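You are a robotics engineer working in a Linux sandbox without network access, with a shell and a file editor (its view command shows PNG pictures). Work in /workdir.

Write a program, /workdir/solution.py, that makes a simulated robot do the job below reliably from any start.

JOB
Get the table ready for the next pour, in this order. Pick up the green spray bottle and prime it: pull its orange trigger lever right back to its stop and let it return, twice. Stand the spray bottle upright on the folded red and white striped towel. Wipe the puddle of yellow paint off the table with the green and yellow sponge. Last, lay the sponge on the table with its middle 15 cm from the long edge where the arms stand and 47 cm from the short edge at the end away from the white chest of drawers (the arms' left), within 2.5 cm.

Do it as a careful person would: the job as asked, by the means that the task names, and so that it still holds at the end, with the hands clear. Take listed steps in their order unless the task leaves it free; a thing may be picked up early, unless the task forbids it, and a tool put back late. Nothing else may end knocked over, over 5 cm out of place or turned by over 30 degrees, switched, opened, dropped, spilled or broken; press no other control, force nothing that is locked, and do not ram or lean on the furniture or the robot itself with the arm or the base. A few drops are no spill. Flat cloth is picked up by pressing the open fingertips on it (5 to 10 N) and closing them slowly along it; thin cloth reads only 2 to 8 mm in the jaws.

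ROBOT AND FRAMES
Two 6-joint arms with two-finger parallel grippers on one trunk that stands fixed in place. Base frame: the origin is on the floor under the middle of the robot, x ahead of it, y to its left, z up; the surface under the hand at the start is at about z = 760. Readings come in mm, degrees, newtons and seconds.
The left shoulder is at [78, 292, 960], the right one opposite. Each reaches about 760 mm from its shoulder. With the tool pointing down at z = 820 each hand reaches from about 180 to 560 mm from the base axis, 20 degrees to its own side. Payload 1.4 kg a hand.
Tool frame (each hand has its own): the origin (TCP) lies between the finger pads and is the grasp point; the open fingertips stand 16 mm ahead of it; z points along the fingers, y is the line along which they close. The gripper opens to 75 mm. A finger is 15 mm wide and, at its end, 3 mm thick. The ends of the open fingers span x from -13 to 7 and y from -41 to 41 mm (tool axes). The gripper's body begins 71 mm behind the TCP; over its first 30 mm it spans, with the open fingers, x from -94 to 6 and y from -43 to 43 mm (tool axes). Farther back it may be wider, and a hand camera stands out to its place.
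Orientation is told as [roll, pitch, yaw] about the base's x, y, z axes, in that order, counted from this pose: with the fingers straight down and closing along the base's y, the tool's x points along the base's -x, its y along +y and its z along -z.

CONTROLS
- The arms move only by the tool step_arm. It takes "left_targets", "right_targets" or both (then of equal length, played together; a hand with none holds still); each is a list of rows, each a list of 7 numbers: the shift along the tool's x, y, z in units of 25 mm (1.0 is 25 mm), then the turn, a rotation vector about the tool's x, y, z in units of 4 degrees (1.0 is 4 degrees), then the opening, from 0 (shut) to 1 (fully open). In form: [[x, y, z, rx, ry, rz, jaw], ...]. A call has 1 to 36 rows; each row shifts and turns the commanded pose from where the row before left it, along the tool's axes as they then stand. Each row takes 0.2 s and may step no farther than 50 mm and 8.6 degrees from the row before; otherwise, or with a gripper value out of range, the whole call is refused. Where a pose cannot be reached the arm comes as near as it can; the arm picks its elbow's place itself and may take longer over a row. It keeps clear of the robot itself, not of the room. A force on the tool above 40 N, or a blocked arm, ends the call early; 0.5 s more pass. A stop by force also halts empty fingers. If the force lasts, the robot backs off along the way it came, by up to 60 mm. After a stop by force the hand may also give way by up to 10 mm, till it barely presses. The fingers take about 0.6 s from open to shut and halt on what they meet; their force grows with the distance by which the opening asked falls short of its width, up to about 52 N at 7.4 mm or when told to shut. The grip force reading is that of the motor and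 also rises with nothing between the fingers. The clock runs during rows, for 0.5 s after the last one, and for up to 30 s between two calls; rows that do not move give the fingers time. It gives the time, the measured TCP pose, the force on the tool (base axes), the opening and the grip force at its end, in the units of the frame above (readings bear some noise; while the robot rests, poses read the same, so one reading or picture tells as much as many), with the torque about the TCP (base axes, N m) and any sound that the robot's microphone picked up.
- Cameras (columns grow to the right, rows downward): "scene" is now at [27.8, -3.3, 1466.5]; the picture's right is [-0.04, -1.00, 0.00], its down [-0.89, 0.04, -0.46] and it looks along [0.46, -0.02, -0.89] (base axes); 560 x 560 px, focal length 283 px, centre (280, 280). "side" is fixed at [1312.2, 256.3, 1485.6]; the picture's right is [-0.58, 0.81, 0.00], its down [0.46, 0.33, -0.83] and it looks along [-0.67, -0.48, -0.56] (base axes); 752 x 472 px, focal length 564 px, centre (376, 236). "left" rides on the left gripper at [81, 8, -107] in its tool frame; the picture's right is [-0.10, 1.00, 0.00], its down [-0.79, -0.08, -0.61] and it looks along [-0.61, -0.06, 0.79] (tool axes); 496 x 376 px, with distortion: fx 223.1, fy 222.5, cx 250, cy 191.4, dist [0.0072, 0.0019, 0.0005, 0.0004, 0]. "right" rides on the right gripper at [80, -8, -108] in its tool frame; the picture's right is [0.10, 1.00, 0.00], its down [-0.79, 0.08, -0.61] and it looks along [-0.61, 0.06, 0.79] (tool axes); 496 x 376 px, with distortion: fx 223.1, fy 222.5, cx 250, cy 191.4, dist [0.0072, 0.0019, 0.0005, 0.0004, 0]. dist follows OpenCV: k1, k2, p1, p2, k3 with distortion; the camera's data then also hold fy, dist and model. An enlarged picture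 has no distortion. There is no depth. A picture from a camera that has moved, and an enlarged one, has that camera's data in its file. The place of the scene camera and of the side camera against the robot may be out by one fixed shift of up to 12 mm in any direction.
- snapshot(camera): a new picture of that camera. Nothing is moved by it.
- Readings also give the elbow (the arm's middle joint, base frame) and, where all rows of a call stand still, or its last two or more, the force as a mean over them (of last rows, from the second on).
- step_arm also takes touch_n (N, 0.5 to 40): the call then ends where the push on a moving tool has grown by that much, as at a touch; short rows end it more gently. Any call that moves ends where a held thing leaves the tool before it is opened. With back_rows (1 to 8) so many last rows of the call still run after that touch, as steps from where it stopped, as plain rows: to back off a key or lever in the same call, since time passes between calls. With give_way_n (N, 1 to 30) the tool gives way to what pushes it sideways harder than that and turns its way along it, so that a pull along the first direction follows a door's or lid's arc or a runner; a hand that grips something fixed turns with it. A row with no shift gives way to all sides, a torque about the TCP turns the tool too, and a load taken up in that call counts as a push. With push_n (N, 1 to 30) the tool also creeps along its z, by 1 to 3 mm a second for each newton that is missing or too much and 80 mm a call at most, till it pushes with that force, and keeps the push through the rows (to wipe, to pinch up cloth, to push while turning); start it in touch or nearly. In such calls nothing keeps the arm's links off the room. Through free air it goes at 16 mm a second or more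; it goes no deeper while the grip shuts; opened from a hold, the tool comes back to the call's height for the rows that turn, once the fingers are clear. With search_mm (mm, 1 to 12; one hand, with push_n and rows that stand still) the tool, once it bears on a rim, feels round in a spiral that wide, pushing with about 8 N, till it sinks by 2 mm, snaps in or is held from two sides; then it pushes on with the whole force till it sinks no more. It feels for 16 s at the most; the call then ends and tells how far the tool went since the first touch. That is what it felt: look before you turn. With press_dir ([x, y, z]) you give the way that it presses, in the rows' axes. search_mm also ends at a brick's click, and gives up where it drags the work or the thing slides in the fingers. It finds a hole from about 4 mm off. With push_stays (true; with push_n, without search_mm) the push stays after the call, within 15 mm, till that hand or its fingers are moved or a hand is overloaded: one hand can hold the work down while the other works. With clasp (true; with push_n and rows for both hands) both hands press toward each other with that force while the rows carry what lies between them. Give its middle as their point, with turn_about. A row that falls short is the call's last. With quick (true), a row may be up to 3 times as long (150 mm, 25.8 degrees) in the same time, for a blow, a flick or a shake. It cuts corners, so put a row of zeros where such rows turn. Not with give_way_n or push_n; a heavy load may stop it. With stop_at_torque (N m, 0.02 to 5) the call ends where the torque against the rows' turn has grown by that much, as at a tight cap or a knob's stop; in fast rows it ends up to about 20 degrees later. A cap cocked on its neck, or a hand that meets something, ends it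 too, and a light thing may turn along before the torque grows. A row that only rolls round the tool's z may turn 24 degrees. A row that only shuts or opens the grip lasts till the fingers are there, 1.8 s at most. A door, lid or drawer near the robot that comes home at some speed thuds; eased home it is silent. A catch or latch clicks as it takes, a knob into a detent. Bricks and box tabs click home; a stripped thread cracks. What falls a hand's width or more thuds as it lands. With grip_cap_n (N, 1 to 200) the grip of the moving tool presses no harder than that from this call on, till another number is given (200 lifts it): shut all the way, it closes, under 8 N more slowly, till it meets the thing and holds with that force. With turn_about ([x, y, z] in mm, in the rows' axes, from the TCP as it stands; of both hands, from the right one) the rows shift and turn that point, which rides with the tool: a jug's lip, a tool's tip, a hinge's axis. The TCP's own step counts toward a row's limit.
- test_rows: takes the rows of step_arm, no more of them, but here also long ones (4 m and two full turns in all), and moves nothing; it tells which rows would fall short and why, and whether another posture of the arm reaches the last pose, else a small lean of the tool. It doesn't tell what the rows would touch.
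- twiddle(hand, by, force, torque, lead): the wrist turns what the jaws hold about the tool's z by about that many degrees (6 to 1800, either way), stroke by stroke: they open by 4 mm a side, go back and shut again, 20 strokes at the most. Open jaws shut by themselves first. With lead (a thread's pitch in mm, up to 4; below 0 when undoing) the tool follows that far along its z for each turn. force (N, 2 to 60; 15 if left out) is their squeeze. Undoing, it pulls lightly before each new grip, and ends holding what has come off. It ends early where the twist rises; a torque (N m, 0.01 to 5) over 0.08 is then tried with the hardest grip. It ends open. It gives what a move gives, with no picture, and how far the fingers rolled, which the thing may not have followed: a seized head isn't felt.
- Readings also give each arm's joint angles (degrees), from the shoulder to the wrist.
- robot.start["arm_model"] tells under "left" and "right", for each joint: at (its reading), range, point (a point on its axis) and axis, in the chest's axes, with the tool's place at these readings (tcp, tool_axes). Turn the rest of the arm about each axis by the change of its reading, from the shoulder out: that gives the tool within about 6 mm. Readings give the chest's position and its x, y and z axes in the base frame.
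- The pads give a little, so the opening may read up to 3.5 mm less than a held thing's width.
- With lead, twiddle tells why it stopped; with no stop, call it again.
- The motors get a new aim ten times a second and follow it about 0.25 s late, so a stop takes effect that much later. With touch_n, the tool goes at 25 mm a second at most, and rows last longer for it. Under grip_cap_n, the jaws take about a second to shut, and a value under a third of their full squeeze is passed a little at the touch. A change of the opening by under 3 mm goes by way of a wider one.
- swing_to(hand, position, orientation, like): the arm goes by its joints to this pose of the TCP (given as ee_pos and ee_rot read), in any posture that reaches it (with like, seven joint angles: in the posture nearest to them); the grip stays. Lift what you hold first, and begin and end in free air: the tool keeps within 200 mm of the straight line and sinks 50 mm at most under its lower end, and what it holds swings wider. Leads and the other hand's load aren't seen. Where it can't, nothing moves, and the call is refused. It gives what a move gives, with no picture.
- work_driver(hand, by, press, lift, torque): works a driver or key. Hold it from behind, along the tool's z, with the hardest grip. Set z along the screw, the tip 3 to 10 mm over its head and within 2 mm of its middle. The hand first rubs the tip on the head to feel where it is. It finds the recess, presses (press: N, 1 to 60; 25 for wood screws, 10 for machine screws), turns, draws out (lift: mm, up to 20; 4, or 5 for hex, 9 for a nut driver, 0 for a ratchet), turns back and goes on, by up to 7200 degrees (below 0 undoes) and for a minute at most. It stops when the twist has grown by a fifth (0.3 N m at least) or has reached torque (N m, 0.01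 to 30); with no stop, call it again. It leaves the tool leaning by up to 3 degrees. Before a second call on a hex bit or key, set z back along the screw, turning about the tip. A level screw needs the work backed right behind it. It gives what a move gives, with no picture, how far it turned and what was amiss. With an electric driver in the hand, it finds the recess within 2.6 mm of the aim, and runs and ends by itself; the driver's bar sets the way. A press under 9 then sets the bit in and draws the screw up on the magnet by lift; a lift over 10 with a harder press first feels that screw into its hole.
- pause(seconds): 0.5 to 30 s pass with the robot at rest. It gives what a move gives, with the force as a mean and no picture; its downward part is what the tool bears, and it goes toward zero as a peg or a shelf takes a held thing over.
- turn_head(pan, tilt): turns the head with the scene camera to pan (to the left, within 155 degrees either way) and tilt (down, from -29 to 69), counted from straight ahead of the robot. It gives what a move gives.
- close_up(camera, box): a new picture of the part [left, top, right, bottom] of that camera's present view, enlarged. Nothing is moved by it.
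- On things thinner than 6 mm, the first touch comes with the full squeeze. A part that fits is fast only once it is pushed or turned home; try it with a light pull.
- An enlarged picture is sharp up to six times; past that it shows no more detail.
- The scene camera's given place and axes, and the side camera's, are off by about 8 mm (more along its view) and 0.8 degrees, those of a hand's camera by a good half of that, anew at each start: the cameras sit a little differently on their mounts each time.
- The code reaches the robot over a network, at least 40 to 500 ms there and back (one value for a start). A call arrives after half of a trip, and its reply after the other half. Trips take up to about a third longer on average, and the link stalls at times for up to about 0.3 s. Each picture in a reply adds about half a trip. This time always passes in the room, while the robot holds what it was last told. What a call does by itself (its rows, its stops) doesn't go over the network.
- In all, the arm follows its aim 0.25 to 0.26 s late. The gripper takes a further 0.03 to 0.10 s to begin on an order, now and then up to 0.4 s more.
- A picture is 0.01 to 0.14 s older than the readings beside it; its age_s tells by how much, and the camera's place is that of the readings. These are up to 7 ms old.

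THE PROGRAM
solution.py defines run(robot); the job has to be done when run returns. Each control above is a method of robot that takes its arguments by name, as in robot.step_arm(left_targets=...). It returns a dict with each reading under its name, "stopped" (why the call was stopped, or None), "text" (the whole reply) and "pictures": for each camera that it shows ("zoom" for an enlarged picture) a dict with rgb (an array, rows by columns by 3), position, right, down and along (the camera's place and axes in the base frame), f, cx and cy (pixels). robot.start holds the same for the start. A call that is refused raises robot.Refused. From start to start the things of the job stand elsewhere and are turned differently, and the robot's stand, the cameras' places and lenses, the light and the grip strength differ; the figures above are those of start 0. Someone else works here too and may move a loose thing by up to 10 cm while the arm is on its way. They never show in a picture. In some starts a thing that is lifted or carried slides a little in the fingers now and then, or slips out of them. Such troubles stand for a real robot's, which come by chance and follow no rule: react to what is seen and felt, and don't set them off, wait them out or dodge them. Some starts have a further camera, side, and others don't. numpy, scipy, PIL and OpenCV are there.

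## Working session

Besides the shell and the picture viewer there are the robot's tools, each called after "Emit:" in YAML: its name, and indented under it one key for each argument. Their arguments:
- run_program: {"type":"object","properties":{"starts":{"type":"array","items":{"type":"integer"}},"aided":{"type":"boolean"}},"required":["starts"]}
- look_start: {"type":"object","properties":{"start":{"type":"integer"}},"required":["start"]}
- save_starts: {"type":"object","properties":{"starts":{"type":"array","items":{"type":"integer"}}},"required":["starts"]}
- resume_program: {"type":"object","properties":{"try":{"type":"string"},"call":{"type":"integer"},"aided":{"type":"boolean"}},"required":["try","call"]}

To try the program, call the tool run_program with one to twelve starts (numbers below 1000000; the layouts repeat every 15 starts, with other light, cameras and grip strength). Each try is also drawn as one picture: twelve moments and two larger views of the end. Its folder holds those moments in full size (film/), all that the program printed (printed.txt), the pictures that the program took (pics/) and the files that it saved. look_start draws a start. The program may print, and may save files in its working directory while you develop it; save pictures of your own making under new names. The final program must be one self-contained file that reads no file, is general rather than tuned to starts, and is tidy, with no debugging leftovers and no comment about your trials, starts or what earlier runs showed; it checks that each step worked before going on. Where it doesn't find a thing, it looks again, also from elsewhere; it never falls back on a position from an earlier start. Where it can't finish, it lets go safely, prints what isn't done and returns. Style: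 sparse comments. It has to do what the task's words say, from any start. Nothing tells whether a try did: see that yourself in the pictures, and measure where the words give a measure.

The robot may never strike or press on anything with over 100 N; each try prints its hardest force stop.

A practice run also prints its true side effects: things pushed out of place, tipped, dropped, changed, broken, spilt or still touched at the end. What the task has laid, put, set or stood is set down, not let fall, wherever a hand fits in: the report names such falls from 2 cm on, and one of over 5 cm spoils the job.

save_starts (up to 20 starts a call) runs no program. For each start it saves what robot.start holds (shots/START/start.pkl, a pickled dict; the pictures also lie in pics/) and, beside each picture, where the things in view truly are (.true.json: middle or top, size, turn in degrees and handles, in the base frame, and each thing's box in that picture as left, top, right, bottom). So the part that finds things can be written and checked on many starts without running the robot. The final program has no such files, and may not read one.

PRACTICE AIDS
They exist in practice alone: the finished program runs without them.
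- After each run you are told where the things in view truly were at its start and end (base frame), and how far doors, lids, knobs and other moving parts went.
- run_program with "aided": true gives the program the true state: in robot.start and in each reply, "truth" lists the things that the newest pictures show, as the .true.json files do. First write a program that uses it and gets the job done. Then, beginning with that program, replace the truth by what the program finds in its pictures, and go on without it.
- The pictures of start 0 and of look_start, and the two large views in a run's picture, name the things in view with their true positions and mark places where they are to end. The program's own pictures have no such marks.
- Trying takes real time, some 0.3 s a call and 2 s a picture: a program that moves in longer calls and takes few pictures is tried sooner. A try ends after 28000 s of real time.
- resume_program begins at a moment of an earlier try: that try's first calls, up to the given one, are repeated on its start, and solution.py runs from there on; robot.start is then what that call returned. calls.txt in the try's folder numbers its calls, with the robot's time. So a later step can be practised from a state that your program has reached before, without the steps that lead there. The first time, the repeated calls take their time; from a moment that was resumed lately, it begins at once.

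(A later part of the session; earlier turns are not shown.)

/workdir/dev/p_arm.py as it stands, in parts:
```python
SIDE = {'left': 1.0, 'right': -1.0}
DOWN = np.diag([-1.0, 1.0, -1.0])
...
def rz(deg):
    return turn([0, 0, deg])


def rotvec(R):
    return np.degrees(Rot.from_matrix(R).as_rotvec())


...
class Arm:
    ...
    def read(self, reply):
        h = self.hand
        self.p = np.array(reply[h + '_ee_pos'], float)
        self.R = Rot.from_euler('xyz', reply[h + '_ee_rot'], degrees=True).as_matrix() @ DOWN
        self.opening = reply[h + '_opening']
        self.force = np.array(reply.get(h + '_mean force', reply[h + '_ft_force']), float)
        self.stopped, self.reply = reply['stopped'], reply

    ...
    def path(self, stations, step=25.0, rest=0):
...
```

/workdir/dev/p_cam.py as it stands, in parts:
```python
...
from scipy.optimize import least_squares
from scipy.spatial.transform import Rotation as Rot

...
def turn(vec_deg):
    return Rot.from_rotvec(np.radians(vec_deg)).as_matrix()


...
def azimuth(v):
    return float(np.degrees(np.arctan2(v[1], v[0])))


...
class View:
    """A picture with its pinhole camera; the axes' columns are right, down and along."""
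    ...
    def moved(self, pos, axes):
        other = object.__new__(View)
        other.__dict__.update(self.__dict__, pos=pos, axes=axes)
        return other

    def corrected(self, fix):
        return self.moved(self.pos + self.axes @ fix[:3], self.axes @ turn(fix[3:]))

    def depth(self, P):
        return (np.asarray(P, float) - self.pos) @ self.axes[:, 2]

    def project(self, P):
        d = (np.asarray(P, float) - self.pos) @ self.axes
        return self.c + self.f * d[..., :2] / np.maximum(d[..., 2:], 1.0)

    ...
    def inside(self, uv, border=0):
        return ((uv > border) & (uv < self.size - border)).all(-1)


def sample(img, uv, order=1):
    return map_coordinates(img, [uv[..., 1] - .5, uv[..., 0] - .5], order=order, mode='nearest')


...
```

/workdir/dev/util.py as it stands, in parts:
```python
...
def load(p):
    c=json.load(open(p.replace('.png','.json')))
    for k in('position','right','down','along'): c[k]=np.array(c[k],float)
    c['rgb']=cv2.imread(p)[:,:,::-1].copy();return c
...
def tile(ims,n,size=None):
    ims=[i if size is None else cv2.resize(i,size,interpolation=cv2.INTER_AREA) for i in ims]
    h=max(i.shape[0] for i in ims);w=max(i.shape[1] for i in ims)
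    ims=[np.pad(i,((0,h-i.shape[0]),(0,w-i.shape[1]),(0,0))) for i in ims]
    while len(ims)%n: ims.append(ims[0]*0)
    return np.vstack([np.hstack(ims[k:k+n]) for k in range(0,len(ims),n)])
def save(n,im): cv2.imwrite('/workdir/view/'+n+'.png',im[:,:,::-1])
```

View /workdir/view/a.png

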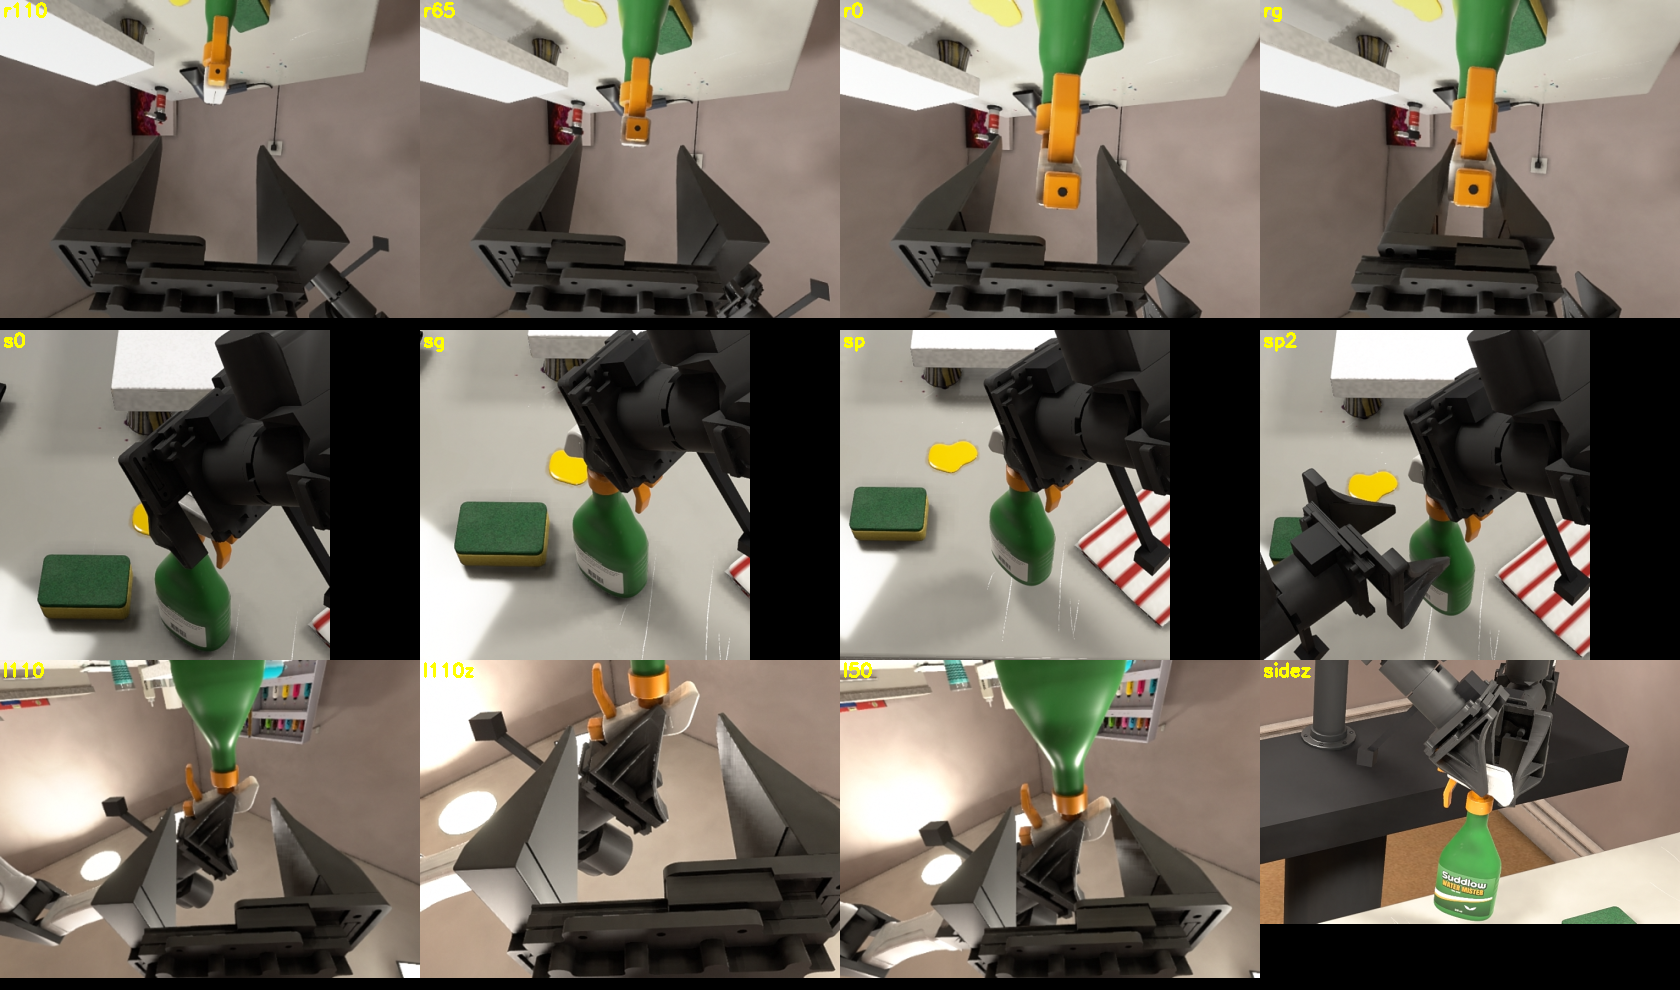

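```bash
cd /workdir/dev; cat > p_fit.py <<'E'


def ramp(x, lo, hi):
    return np.clip((x - lo) / (hi - lo), 0, 1)


def colours(view):
    """How much each pixel looks green, orange, yellow or red, from 0 to 1."""
    r, g, b = cv2.split(cv2.GaussianBlur(view.rgb.astype('f4'), (0, 0), .6))
    strength = (r - b) / (r + 15)
    hue = (g - b) / np.maximum(r - b, 1)
    return {'green': ramp((g - np.maximum(r, b)) / (g + 15), .08, .18),
            'orange': ramp(strength, .42, .56) * ramp(hue, .17, .27) * ramp(hue, .76, .68),
            'yellow': ramp(strength, .25, .42) * ramp(hue, .64, .72) * ramp(hue, 1.35, 1.2),
            'red': ramp(strength, .25, .4) * ramp(hue, .24, .14)}


class Shape:
    """A thing as convex parts, each with its corner points and its colour."""

    def __init__(self, parts):
        self.parts = [(colour, np.array(V, float), np.unique(ConvexHull(V).equations.round(4), axis=0))
                      for colour, V in parts]
        self.corners = np.vstack([V for _, V, _ in self.parts])

    def first_hits(self, eye, P):
        """For each part, how far along the rays from the eye to P (1 at P) it is entered."""
        hits = []
        for _, _, planes in self.parts:
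            rate, gap = (P - eye) @ planes[:, :3].T, -(planes[:, :3] @ eye + planes[:, 3])
            t = gap / np.where(abs(rate) < 1e-9, 1e-9, rate)
            near, far = np.where(rate < 0, t, 0).max(1), np.where(rate >= 0, t, np.inf).min(1)
            hits.append(np.where(near <= far, near, np.inf))
        return np.array(hits)

    def outline(self, view, pose, spacing=3.0):
        """Points on the visible borders of the coloured parts, with their outward normals in the picture."""
        o, R = pose
        own = view.moved((view.pos - o) @ R, R.T @ view.axes)
        points, normals, index = [], [], []
        for i, (colour, V, _) in enumerate(self.parts):
            if colour is None or own.depth(V).min() < 15:
                continue
            ring = V[cv2.convexHull(own.project(V).astype('f4'), returnPoints=False)[:, 0]]
            ring = np.vstack([ring, ring[:1]])
            uv = own.project(ring)
            run = np.r_[0, np.cumsum(np.linalg.norm(np.diff(uv, axis=0), axis=1))]
            pitch = max(2.0, spacing * own.f[0] / own.depth(V).mean())
            at = np.arange(pitch / 2, run[-1], pitch)
            k = np.searchsorted(run, at) - 1
            t = (uv[k + 1] - uv[k]) / (run[k + 1] - run[k])[:, None]
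            points.append(ring[k] + (ring[k + 1] - ring[k]) * ((at - run[k]) / (run[k + 1] - run[k]))[:, None])
            normals.append(np.c_[t[:, 1], -t[:, 0]])
            index.append(np.full(len(k), i))
        if not points:
            return np.zeros((0, 3)), np.zeros((0, 2)), np.array([])
        P, N, index = np.vstack(points), np.vstack(normals), np.concatenate(index)
        names = np.array([str(colour) for colour, _, _ in self.parts] + ['air'])
        side = N @ own.axes[:, :2].T * 1.2

        def seen(Q):
            hits = self.first_hits(own.pos, Q)
            return np.where(np.isinf(hits.min(0)), -1, hits.argmin(0))

        keep = (seen(P - side) == index) & (names[seen(P + side)] != names[index]) & own.inside(own.project(P), 3)
        return P[keep], N[keep], names[index[keep]]

    def draw(self, view, pose, size=None):
        """A picture of part numbers, counted from 1."""
        o, R = pose
        canvas = np.zeros((view.size if size is None else size)[::-1], 'u1')
        placed = [o + V @ R.T for _, V, _ in self.parts]
        for i in np.argsort([-np.linalg.norm(V.mean(0) - view.pos) for V in placed]):
            hull = cv2.convexHull(np.clip(view.project(placed[i]) * 8 - 4, -1e5, 1e5).astype('i4'))
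            cv2.fillConvexPoly(canvas, hull, int(i) + 1, shift=3)
        return canvas


def find_borders(view, maps, uv, N, names, reach):
    """For outline points, how many pixels along the normal their colour ends, and how clearly."""
    offs = np.arange(-reach - 4, reach + 4.01, .5)
    where = uv[:, None] + offs[:, None] * N[:, None]
    member = np.zeros(where.shape[:2])
    for name in set(names):
        member[names == name] = sample(maps[name], where[names == name])
    drop = -gaussian_filter1d(member, 3, axis=1, order=1, mode='nearest') * 7.5
    k = (drop * np.exp(-.5 * (offs / reach) ** 2) * (abs(offs) <= reach)).argmax(1)
    clear = drop[np.arange(len(k)), k] * view.inside(where[np.arange(len(k)), k], 3)
    slope = sum(gaussian_filter1d(sample(view.rgb[..., c].astype('f4'), where), 1.2, axis=1, order=1) ** 2 for c in range(3))
    weight = (slope * np.exp(-.5 * ((offs - offs[k][:, None]) / 1.3) ** 2)) ** 2 + 1e-12
    return (weight * offs).sum(1) / weight.sum(1), clear


def nudged(pose, x, pivot):
    o, R = pose
    spin = turn(x[3:])
    return pivot + spin @ (o - pivot) + x[:3], spin @ R


def fit_pose(shape, view, pose, spread, reaches, pivot=None, guess=None, maps=None):
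    """Fits the pose to the picture about a prior; also gives the share of the outline that agrees."""
    maps = colours(view) if maps is None else maps
    pivot = pose[0] if pivot is None else pivot
    spread, x = np.array(spread, float), np.zeros(6) if guess is None else np.array(guess, float)
    share = 0.0
    for reach in reaches:
        now = nudged(pose, x, pivot)
        P, N, names = shape.outline(view, now)
        if len(P) < 12:
            return now, 0.0
        uv = view.project(now[0] + P @ now[1].T)
        off, clear = find_borders(view, maps, uv, N, names, reach)
        good = clear > .4

        def misfit(y):
            o, R = nudged(pose, y, pivot)
            return ((view.project(o + P @ R.T) - uv) * N).sum(1) - off

        for scale in (reach / 2, reach / 4, reach / 5):
            r = misfit(x)
            J = np.array([misfit(x + d) - r for d in np.eye(6) * .01]).T / .01
            w = good / (1 + (r / scale) ** 2) / max(1.0, reach / 4) ** 2
            x = x - np.linalg.solve(J.T * w @ J + np.diag(spread ** -2), J.T * w @ r + x / spread ** 2)
        slack_px = np.maximum(1.2, 1.2 * view.f[0] / view.depth(now[0] + P @ now[1].T))
        share = float((good & (abs(misfit(x)) < slack_px)).mean())
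    return nudged(pose, x, pivot), share


def ring(z, a, b, power=2.0, n=28):
    t = np.linspace(0, 2 * np.pi, n, endpoint=False)
    c, s = (np.sign(w) * abs(w) ** (2 / power) for w in (np.cos(t), np.sin(t)))
    return np.c_[a * c, b * s, np.full(n, z)]


def slab(profile, half):
    return [(x, y, z) for x, z in profile for y in (-half, half)]
E
sed -i 's/^from scipy.spatial.transform/from scipy.spatial import ConvexHull\nfrom scipy.spatial.transform/' p_cam.py
cat > lib.py <<'E'
import pickle,util,glob,time,sys,os
for _f in ('p_cam','p_arm','p_fit','p_see'):
    if os.path.exists(f'/workdir/dev/{_f}.py'): exec(compile(open(f'/workdir/dev/{_f}.py').read(),_f+'.py','exec'))
np.set_printoptions(precision=1,suppress=True,linewidth=170)
def survey(): return {s:pickle.load(open(f'/workdir/runs/003_start{s}/survey.pkl','rb')) for s in (0,1,2,3,5,6,7,8,9,10,11,13)}
def true_bottle(T):
    if isinstance(T,list): T={t['name']:t for t in T}
    b=T['small spray bottle'];R=rz(b['yaw']+180);return np.array(b['centre'])-R@[9,0,112.4],R
def overlay(shape,v,pose,k=1):
    im=cv2.resize(v.rgb,None,fx=k,fy=k,interpolation=cv2.INTER_CUBIC);P,N,names=shape.outline(v,pose,2)
    for p in v.project(pose[0]+P@pose[1].T)*k: cv2.circle(im,(int(p[0]),int(p[1])),1,(255,0,255),-1)
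    return im
E
cat > t13.py <<'E'
from lib import *
names='a b pw z1 a2 b2 z2 a3 b3 z3 zn rn rc c0 c1 rs hb0 hb1 ht hw n0 n1 nz0 nz1 nw t0x t1x t1z t2x t2z tt tw tailx tailz'.split()
x0=np.array([40,26,2.6,100,38,25,115,30,21,130,153,13.5,16.5,167,184,9,193,200,225,12.5,46,59,205,221,8,39,48,180,45,155,6,6.5,-39,186.])
def make(x):
    d=dict(zip(names,x));globals().update({'_'+k:v for k,v in d.items()})
    return Shape([('green',np.vstack([ring(0,_a-4,_b-4,_pw),ring(5,_a,_b,_pw),ring(_z1,_a,_b,_pw),ring(_z2,_a2,_b2,_pw),ring(_z3,_a3,_b3,2.3),ring(_zn,_rn,_rn)])),
      ('green',np.vstack([ring(_zn-2,_rn,_rn,n=16),ring(_c0,_rn,_rn,n=16)])),
      ('orange',np.vstack([ring(_c0,_rc,_rc,n=16),ring(_c1,_rc,_rc,n=16)])),
      ('orange',np.vstack([ring(_c1,_rs,_rs,n=12),ring(_hb0+1,_rs,_rs,n=12)])),
      (None,slab([(-20,_hb0),(10,_hb0),(_n0,_hb1),(_n0,_ht),(-20,_ht)],_hw)),
      (None,slab([(-20,_hb0),(_tailx+5,_tailz),(_tailx,_tailz+3),(-28,_ht-4),(-20,_ht)],_hw)),
      ('orange',slab([(_n0,_nz0),(_n1,_nz0),(_n1,_nz1),(_n0,_nz1)],_nw)),
      ('orange',slab([(_t0x,203),(_t0x-_tt-2,203),(_t1x,_t1z),(_t1x-_tt,_t1z)],_tw)),
      ('orange',slab([(_t1x,_t1z),(_t1x-_tt,_t1z),(_t2x,_t2z),(_t2x-_tt+1,_t2z)],_tw))])
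S=survey();CAL=pickle.load(open('cal.pkl','rb'));E=pickle.load(open('../runs/004_start5/exp.pkl','rb'))
obs=[(View(d['bottle']).corrected(CAL[s][0]),true_bottle(d['truth']),[3,3,.3,.05,.05,2]) for s,d in S.items()]
obs+=[(View(E[k]['pic']),true_bottle(E[k]['truth']),[10,10,10,4,4,4]) for k in('r110','r65','r0','l110','l110z','l50')]
obs+=[(View(E['sidez']['pic']),true_bottle(E['sidez']['truth']),[20,20,20,4,4,4])]
x=x0.copy();sh=make(x);maps=[colours(v) for v,_,_ in obs]
piv=[p[0]+[0,0,150] for _,p,_ in obs]
poses=[fit_pose(sh,v,p,sp,(24,24,16,12,8,8,5,4),pv)[0] for (v,p,sp),pv in zip(obs,piv)]
def delta(p0,p1,pv):
    spin=p1[1]@p0[1].T;return np.r_[p1[0]-pv-spin@(p0[0]-pv),rotvec(spin)]
X=[delta(o[1],p,pv) for o,p,pv in zip(obs,poses,piv)]
def sd(sh,v,pose,pts,idx):
    r=np.zeros(len(pts))
    for i in set(idx):
        V=sh.parts[i][1];h=cv2.convexHull(v.project(pose[0]+V@pose[1].T).astype('f4'))[:,0].astype(float)
        t=np.roll(h,-1,0)-h;L=np.linalg.norm(t,axis=1);n=np.c_[t[:,1],-t[:,0]]/np.maximum(L,1e-9)[:,None]
        r[idx==i]=((pts[idx==i][:,None]-h[L>1e-3])*n[L>1e-3]).sum(-1).max(1)
    return r
spx=np.where(x0<3,.4,4.)
for it,reach in enumerate((8,8,6,5,4,4,3,3)):
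    sh=make(x);shs=[make(x+d) for d in np.eye(len(x))*.05];n=len(x)+6*len(obs);H=np.zeros((n,n));g=np.zeros(n);tot=[]
    H[:len(x),:len(x)]=np.diag(spx**-2);g[:len(x)]=(x-x0)/spx**2
    for j,((v,p0,sp),pv) in enumerate(zip(obs,piv)):
        p=nudged(p0,X[j],pv);P,N,nm=sh.outline(v,p,2);uv=v.project(p[0]+P@p[1].T);off,cl=find_borders(v,maps[j],uv,N,nm,reach)
        idx=np.array([abs((P@e[:,:3].T+e[:,3]).max(1))+(c is None) for c,_,e in sh.parts]).argmin(0)
        k=cl>.4;pts=(uv+N*off[:,None])[k];idx=idx[k];r=sd(sh,v,p,pts,idx);J=np.zeros((len(r),n));sl=slice(len(x)+6*j,len(x)+6*j+6)
        J[:,:len(x)]=np.array([sd(s,v,p,pts,idx)-r for s in shs]).T/.05
        J[:,sl]=np.array([sd(sh,v,nudged(p0,X[j]+d,pv),pts,idx)-r for d in np.eye(6)*.05]).T/.05
        w=1/(1+(r/(reach/4))**2);H+=J.T*w@J;g+=J.T*w@r;H[sl,sl]+=np.diag(np.array(sp,float)**-2);g[sl]+=X[j]/np.array(sp)**2;tot+=list(abs(r))
    d=-np.linalg.solve(H,g);x+=d[:len(x)];X=[a+b for a,b in zip(X,d[len(x):].reshape(-1,6))];print(it,np.median(tot))
print({k:round(float(v),1) for k,v in zip(names,x)});print(np.array(X));sh=make(x)
ims=[overlay(sh,o[0],nudged(o[1],a,pv),1 if o[0].size[0]>500 else 1.4)[:520,:560] for o,a,pv in zip(obs,X,piv)]
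util.save('a',util.tile([ims[i] for i in(1,4,10,14,16,17)],3))
E
python3 t13.py
```

```text
0 1.162948436368385
1 0.7114046487553529
2 0.5557192253468468
3 0.5042885331898324
4 0.4307454006097794
5 0.41721726433062045
6 0.38702503696841983
7 0.377749037166452
{'a': 40.2, 'b': 25.3, 'pw': 2.6, 'z1': 80.3, 'a2': 31.7, 'b2': 20.5, 'z2': 100.0, 'a3': 17.3, 'b3': 16.1, 'z3': 128.0, 'zn': 136.8, 'rn': 13.1, 'rc': 16.2, 'c0': 161.9, 'c1': 179.9, 'rs': 10.4, 'hb0': 191.0, 'hb1': 200.0, 'ht': 225.0, 'hw': 12.5, 'n0': 44.2, 'n1': 56.9, 'nz0': 205.7, 'nz1': 220.2, 'nw': 7.6, 't0x': 38.4, 't1x': 46.0, 't1z': 175.2, 't2x': 43.3, 't2z': 155.9, 'tt': 6.3, 'tw': 6.6, 'tailx': -39.0, 'tailz': 186.0}
[[ 0.3  0.4  0.2 -0.   0.  -0.5]
 [-0.6  0.8 -0.  -0.  -0.   0.1]
 [-1.3 -1.2  0.   0.   0.   0. ]
 [-0.8  0.1 -0.  -0.  -0.   0.1]
 [-0.5 -0.8 -0.1  0.  -0.   0.3]
 [-2.   0.9  0.  -0.1  0.  -0.7]
 [ 0.1  0.6  0.  -0.   0.   0.7]
 [ 0.3  2.2 -0.1 -0.  -0.   0.5]
 [-0.7 -0.   0.  -0.  -0.  -0. ]
 [-0.5  0.9 -0.1 -0.   0.   0.7]
 [ 0.8  0.4 -0.1 -0.  -0.  -0.6]
 [-1.2  0.2 -0.  -0.1  0.1  0.6]
 [ 4.   6.5  7.9  3.9 -3.1  0.2]
 [ 0.3  3.2  8.9  2.3 -1.3 -0.3]
 [-0.7  2.6  7.9  2.1 -1.3  0.5]
 [-0.5  2.4 15.1 -1.2  0.2  0.1]
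 [-1.4  2.9 14.1 -1.8  0.3  1.6]
 [ 0.7  2.2 10.8  1.7  2.9 -9.3]
 [10.5 -9.7  1.2  0.5  1.3 -0.2]]
```

View /workdir/view/a.png

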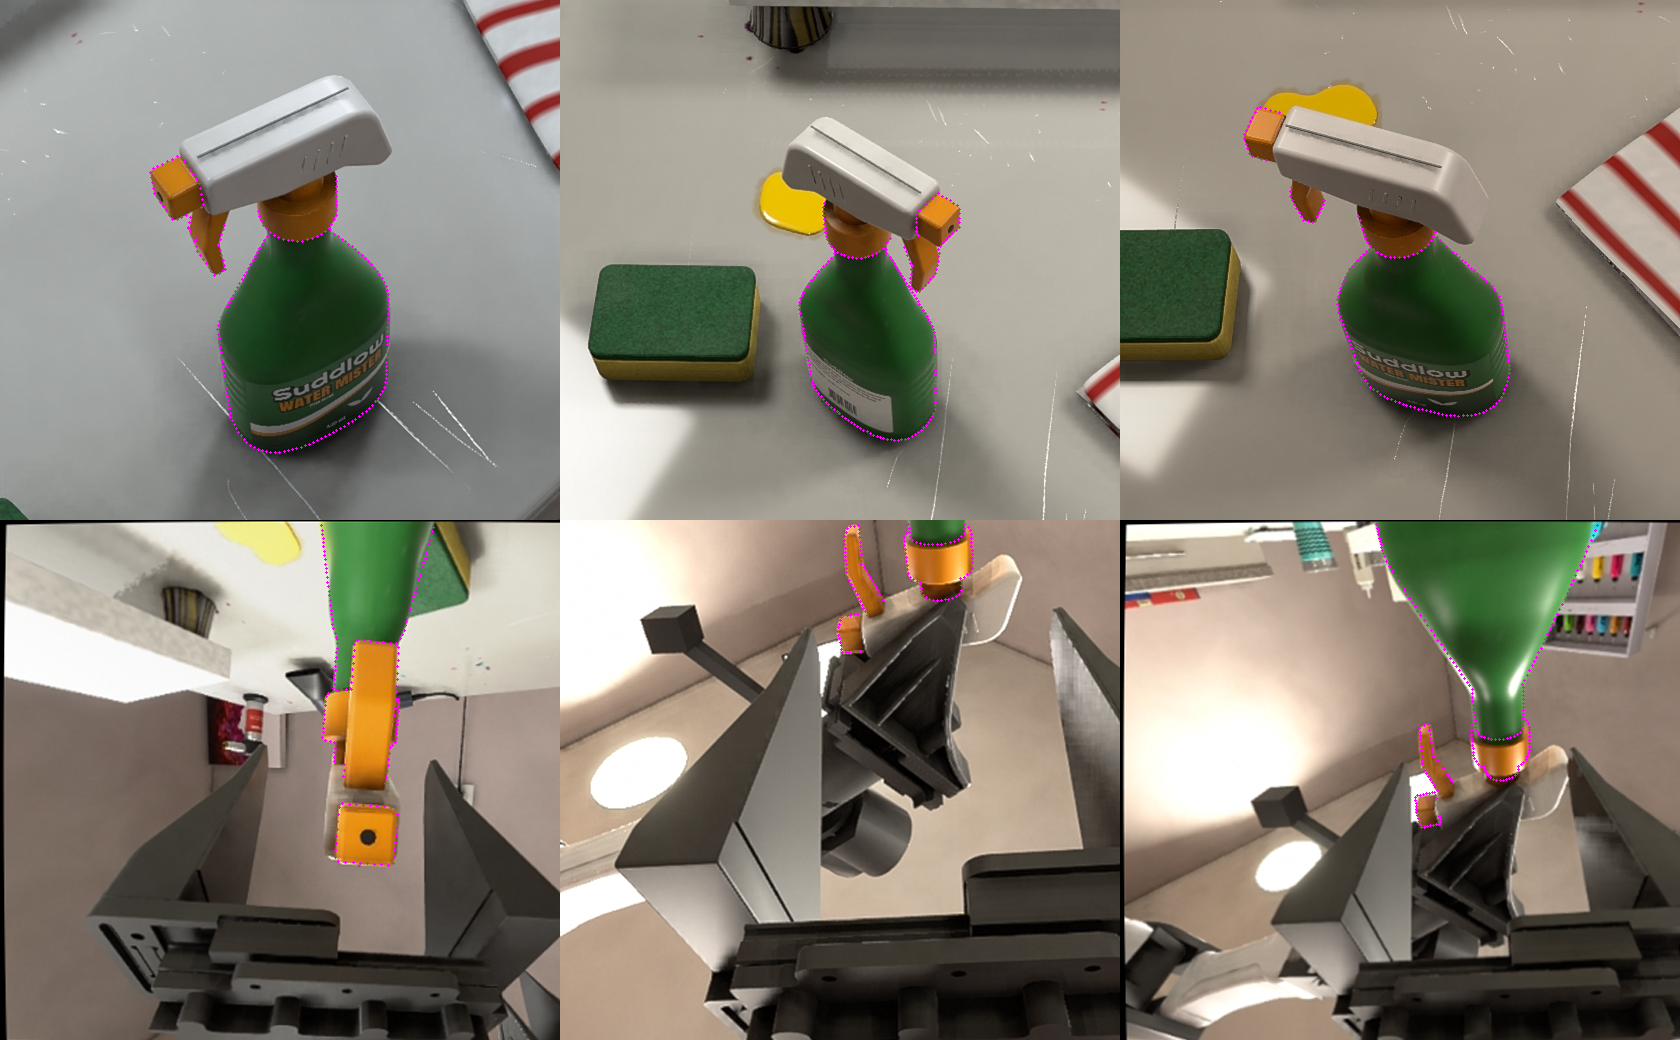

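```bash
cd /workdir/dev; cat > t14.py <<'E'
from lib import *
ims=[]
for h in SIDE:
  for s in range(0,20,2):
    d=pickle.load(open(f'../shots/{s}/start.pkl','rb'));v=View(d['pictures'][h])
    p=np.array(d[h+'_ee_pos']);R=Rot.from_euler('xyz',d[h+'_ee_rot'],degrees=True).as_matrix()@DOWN
    own=v.moved((v.pos-p)@R,R.T@v.axes)
    if s<5: print(h,own.pos,own.axes.T.ravel()*100)
    im=cv2.resize(v.rgb,None,fx=2,fy=2,interpolation=cv2.INTER_CUBIC)
    for y in(-37.5,37.5):
        for z,c in((16,(255,0,0)),(0,(0,255,255))):
            u=own.project([0,y,z])*2;cv2.circle(im,(int(u[0]),int(u[1])),2,c,-1)
    ims.append(im[270:440,320:700])
util.save('a',util.tile(ims,4))
E
python3 t14.py
```

```text
left [  80.6    8.3 -106.4] [ -9.7  99.5  -0.2 -78.7  -7.8 -61.1 -60.9  -5.8  79.1]
left [  80.7    8.  -106.8] [ -9.7  99.5   0.1 -78.8  -7.6 -61.1 -60.8  -6.   79.1]
left [  79.6    8.2 -107.1] [ -9.8  99.5   0.2 -78.7  -7.6 -61.2 -60.9  -6.1  79.1]
right [  80.9   -6.8 -106.8] [  9.7  99.5  -0.2 -78.7   7.5 -61.3 -61.    6.1  79. ]
right [  80.3   -8.5 -107.1] [  9.7  99.5   0.1 -78.7   7.8 -61.2 -60.9   5.9  79.1]
right [  80.3   -7.1 -106.9] [  9.7  99.5   0.2 -78.7   7.8 -61.2 -60.9   5.8  79.1]
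```

View /workdir/view/a.png

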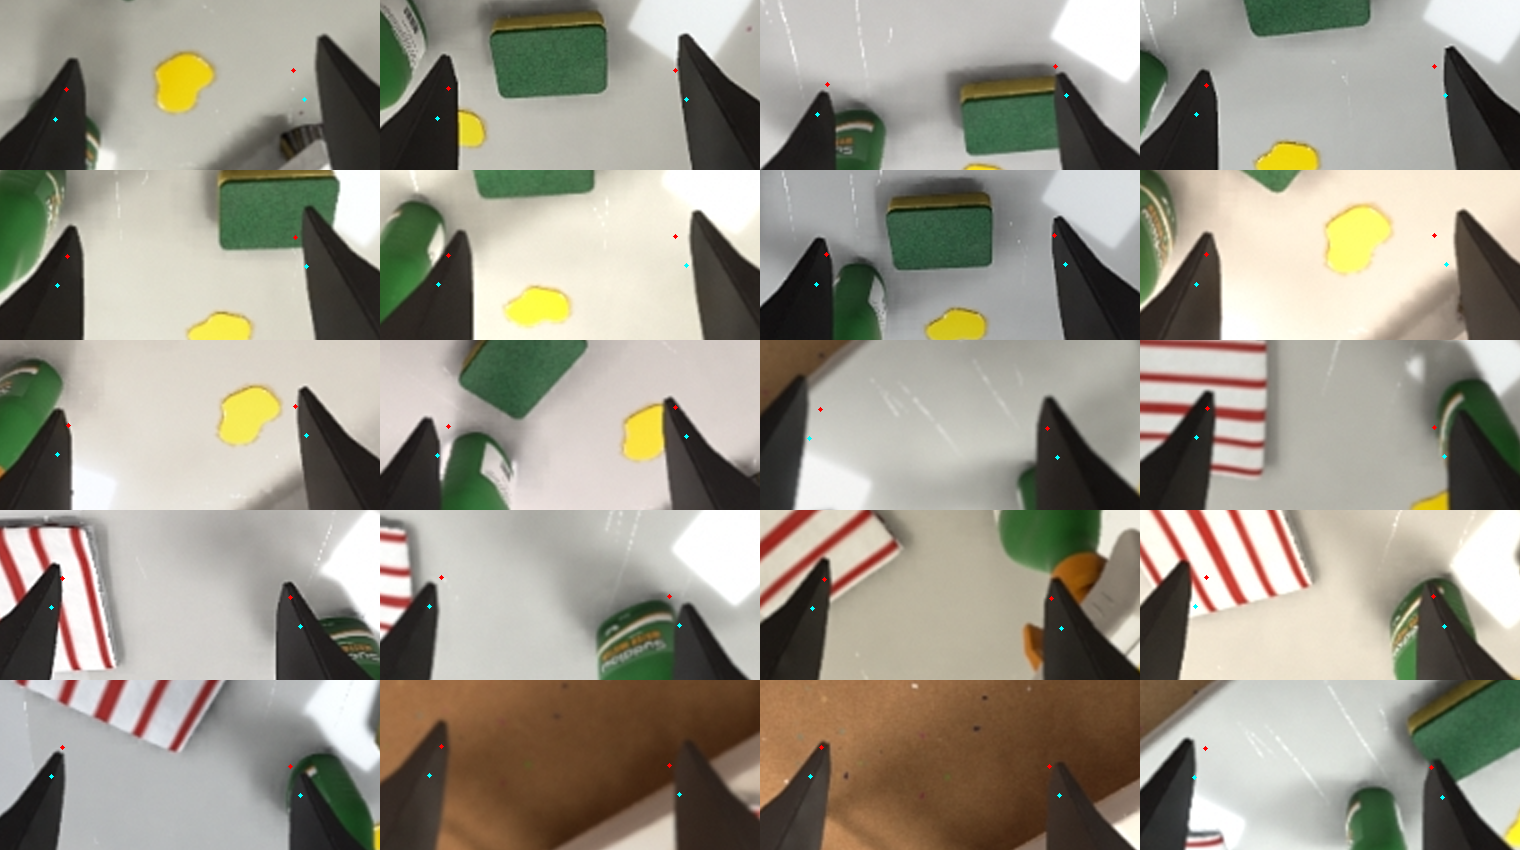

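```bash
cd /workdir/dev; cat > bundle.py <<'E'
from lib import *
def delta(p0,p1,pv):
    spin=p1[1]@p0[1].T;return np.r_[p1[0]-pv-spin@(p0[0]-pv),rotvec(spin)]
def sd(sh,v,pose,pts,idx):
    r=np.zeros(len(pts))
    for i in set(idx):
        V=sh.parts[i][1];h=cv2.convexHull(v.project(pose[0]+V@pose[1].T).astype('f4'))[:,0].astype(float)
        t=np.roll(h,-1,0)-h;L=np.linalg.norm(t,axis=1);n=np.c_[t[:,1],-t[:,0]]/np.maximum(L,1e-9)[:,None]
        r[idx==i]=((pts[idx==i][:,None]-h[L>1e-3])*n[L>1e-3]).sum(-1).max(1)
    return r
def bundle(make,x0,spx,obs,maps,piv,first,reaches):
  x=np.array(x0,float);sh=make(x);spx=np.array(spx,float)
  poses=[fit_pose(sh,v,p,sp,first,pv,maps=m)[0] for (v,p,sp),pv,m in zip(obs,piv,maps)]
  X=[delta(o[1],p,pv) for o,p,pv in zip(obs,poses,piv)]
  for it,reach in enumerate(reaches):
    sh=make(x);shs=[make(x+d) for d in np.eye(len(x))*.05];n=len(x)+6*len(obs);H=np.zeros((n,n));g=np.zeros(n);tot=[]
    H[:len(x),:len(x)]=np.diag(spx**-2);g[:len(x)]=(x-x0)/spx**2
    for j,((v,p0,sp),pv) in enumerate(zip(obs,piv)):
        p=nudged(p0,X[j],pv);P,N,nm=sh.outline(v,p,2);uv=v.project(p[0]+P@p[1].T);off,cl=find_borders(v,maps[j],uv,N,nm,reach)
        idx=np.array([abs((P@e[:,:3].T+e[:,3]).max(1))+(c is None) for c,_,e in sh.parts]).argmin(0)
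        k=cl>.4;pts=(uv+N*off[:,None])[k];idx=idx[k];r=sd(sh,v,p,pts,idx);J=np.zeros((len(r),n));sl=slice(len(x)+6*j,len(x)+6*j+6)
        J[:,:len(x)]=np.array([sd(s,v,p,pts,idx)-r for s in shs]).T/.05
        J[:,sl]=np.array([sd(sh,v,nudged(p0,X[j]+d,pv),pts,idx)-r for d in np.eye(6)*.05]).T/.05
        w=1/(1+(r/(reach/4))**2);H+=J.T*w@J;g+=J.T*w@r;H[sl,sl]+=np.diag(np.array(sp,float)**-2);g[sl]+=X[j]/np.array(sp)**2;tot+=list(abs(r))
    d=-np.linalg.solve(H,g);x+=d[:len(x)];X=[a+b for a,b in zip(X,d[len(x):].reshape(-1,6))]
  print('median',np.median(tot));return x,np.array(X)
E
cat > t15.py <<'E'
from bundle import *
def make(x):
    a,b,t,c1,c2,o1,o2=x
    V=np.array([(b,37.5,16),(a,37.5,16),(b,37.5+t,16),(a,37.5+t,16),(c1,37.5,0),(6,37.5,0),(6,o1,0),(c2,37.5,-16),(6,37.5,-16),(6,o2,-16)])
    W=np.array([(c2,37.5,-15),(6,37.5,-15),(6,o2,-15),(c2*2-10,36,-35),(6,36,-35),(6,o2+20,-35)])
    return Shape([('dark',V),('dark',V*[1,-1,1]),(None,W),(None,W*[1,-1,1])])
obs=[];maps=[];piv=[]
for h in SIDE:
  for s in range(20):
    d=pickle.load(open(f'../shots/{s}/start.pkl','rb'));v=View(d['pictures'][h])
    p=np.array(d[h+'_ee_pos']);R=Rot.from_euler('xyz',d[h+'_ee_rot'],degrees=True).as_matrix()@DOWN
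    own=v.moved((v.pos-p)@R,R.T@v.axes)
    im=cv2.GaussianBlur(v.rgb.astype('f4'),(0,0),.7)
    uv=own.project([[-15,y,z] for y in(-45,45) for z in(-25,-20,-15)]).astype(int);ref=np.median(im[uv[:,1],uv[:,0]],0)
    dd=im-ref;maps.append({'dark':ramp(np.maximum(dd.mean(-1),0)+1.5*(dd.max(-1)-dd.min(-1)),45,25)})
    obs.append((own,(np.zeros(3),np.eye(3)),[3,3,3,.3,.3,.3]));piv.append(own.pos)
x,X=bundle(make,[0,5,3,-12,-25,43,50],[4]*7,obs,maps,piv,(14,14,8,6),(6,6,5,4,4,3,3,3,3))
print(x);print(X.mean(0),X.std(0));print(np.array([o[0].axes.T@a[:3] for o,a in zip(obs,X)]).std(0));sh=make(x)
for k in(0,20): print(np.mean([o[0].pos for o in obs[k:k+20]],0),np.mean([o[0].axes for o in obs[k:k+20]],0).T.ravel()*1000,X[k:k+20].mean(0))
util.save('a',util.tile([overlay(sh,o[0],nudged(o[1],a,pv),2)[270:470,300:700] for o,a,pv in list(zip(obs,X,piv))[::2]],4))
E
python3 t15.py
```

```text
median 0.18982001564396844
[ -6.    5.8   2.4 -12.  -30.4  43.   45.9]
[ 0.6  1.  -0.4 -0.   0.  -0. ] [3.9 2.9 3.8 0.1 0.1 0.1]
[2.9 3.5 4.1]
[  79.9    7.9 -107.1] [ -97.5  995.2    0.  -787.2  -77.1 -611.8 -608.9  -59.7  791. ] [ 1.1  1.8  0.2 -0.1  0.  -0. ]
[  80.3   -7.7 -107. ] [  97.3  995.3    0.4 -787.1   77.2 -611.9 -609.1   59.2  790.9] [ 0.   0.1 -1.   0.1 -0.  -0. ]
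```

View /workdir/view/a.png

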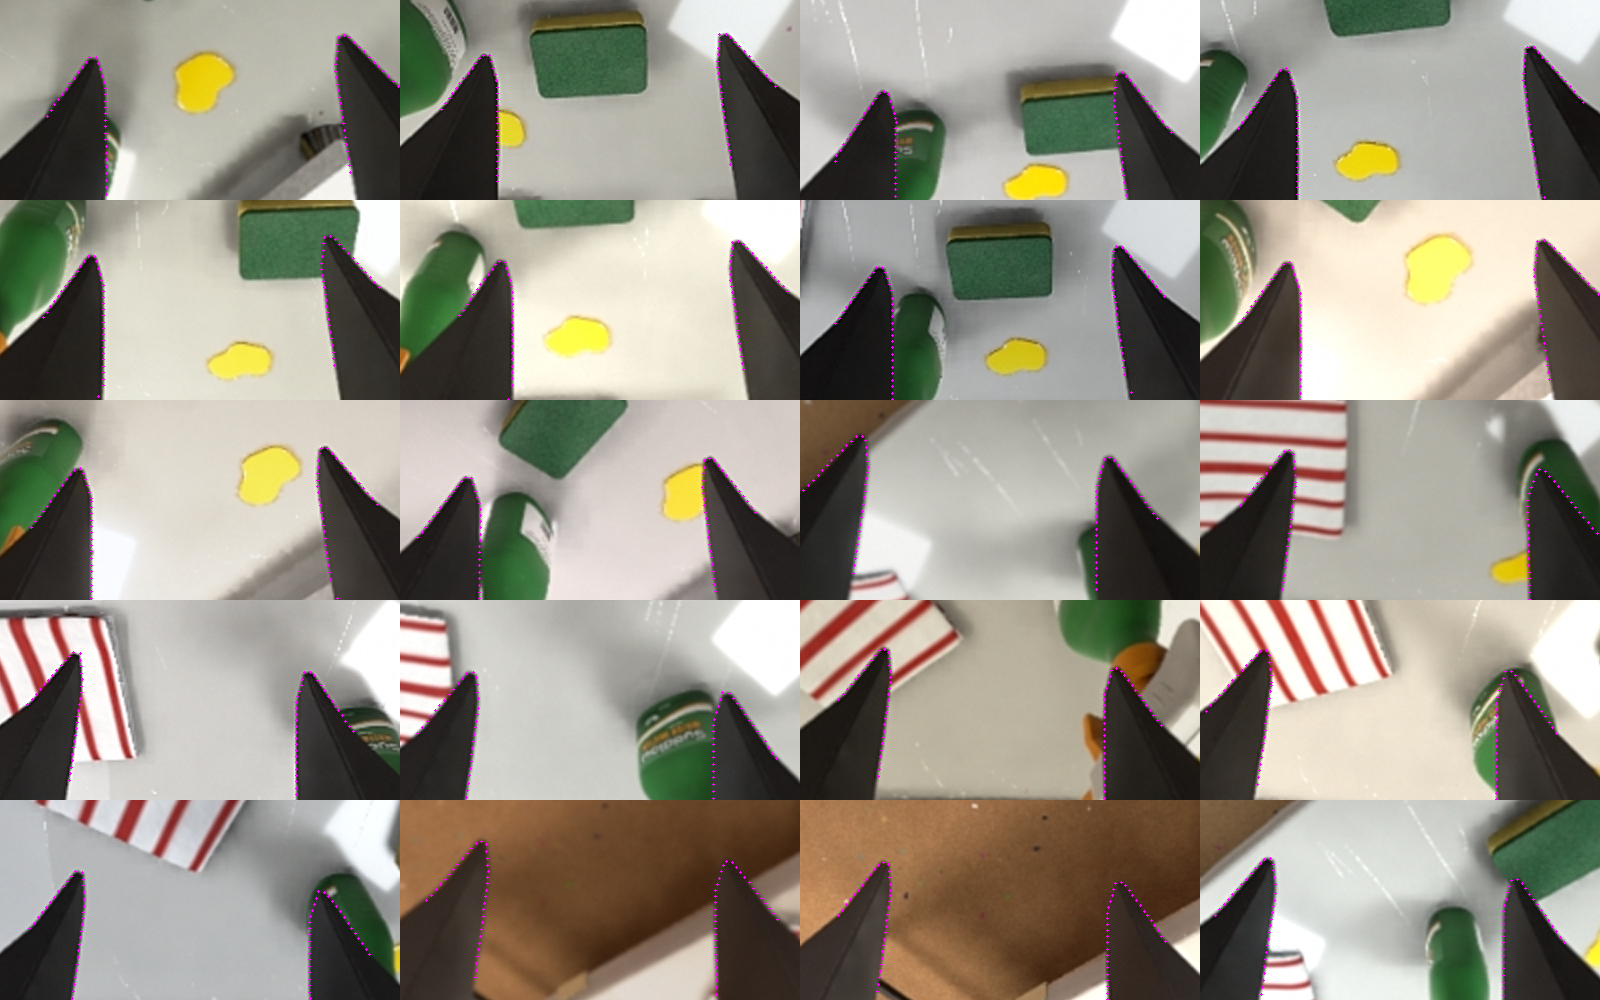

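```bash
cd /workdir/dev; cat > t16.py <<'E'
from bundle import *
def pad(z,a,b,r):
    t=np.radians(np.arange(0,360,22.5)+11.25);c,s=np.cos(t),np.sin(t)
    return np.c_[np.sign(c)*(a-r)+r*c*1.02,np.sign(s)*(b-r)+r*s*1.02,np.full(16,z)]
def make(x):
    a,b,r,h,g,z0=x
    return Shape([('green',np.vstack([pad(h,a,b,r),pad(g,a,b,r)])),('yellow',np.vstack([pad(g,a,b,r),pad(z0,a,b,r)]))])
S=survey();CAL=pickle.load(open('cal.pkl','rb'))
obs=[]
for s,d in S.items():
    t=d['truth']['sponge'];c=np.array(t['corners']);R=rz(azimuth(c[1]-c[0]));obs.append((View(d['sponge']).corrected(CAL[s][0]),(np.r_[t['centre'][:2],760.],R),[2,2,.2,.05,.05,2]))
piv=[o[1][0] for o in obs]
x,X=bundle(make,[45,30,7,32,25,1],[2,2,4,.3,4,3],obs,[colours(o[0]) for o in obs],piv,(14,8,6),(6,6,5,4,4,3))
print(x);print(X.T);sh=make(x)
util.save('a',util.tile([overlay(sh,o[0],nudged(o[1],a,pv),1)[150:410,130:430] for o,a,pv in list(zip(obs,X,piv))[::3]],4))
E
python3 t16.py
```

```text
median 0.15240942747683106
[46.8 32.   8.  31.8 26.9  3.8]
[[ 0.4  0.9 -1.4  0.2 -0.7 -1.3 -1.3 -1.4  0.5 -0.2 -0.4 -1.8]
 [-1.  -0.9 -2.8 -0.2 -1.7 -1.5 -1.5 -0.6 -0.7 -0.9 -2.  -2.9]
 [ 0.   0.   0.   0.1  0.1 -0.1 -0.  -0.1  0.1 -0.1 -0.1 -0.2]
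 [-0.  -0.   0.   0.   0.  -0.  -0.  -0.  -0.  -0.  -0.  -0. ]
 [-0.   0.  -0.  -0.  -0.  -0.  -0.   0.  -0.   0.   0.   0. ]
 [-0.4  0.  -0.1  0.  -0.   0.1  0.1  0.1 -0.1 -0.  -0.   0. ]]
```

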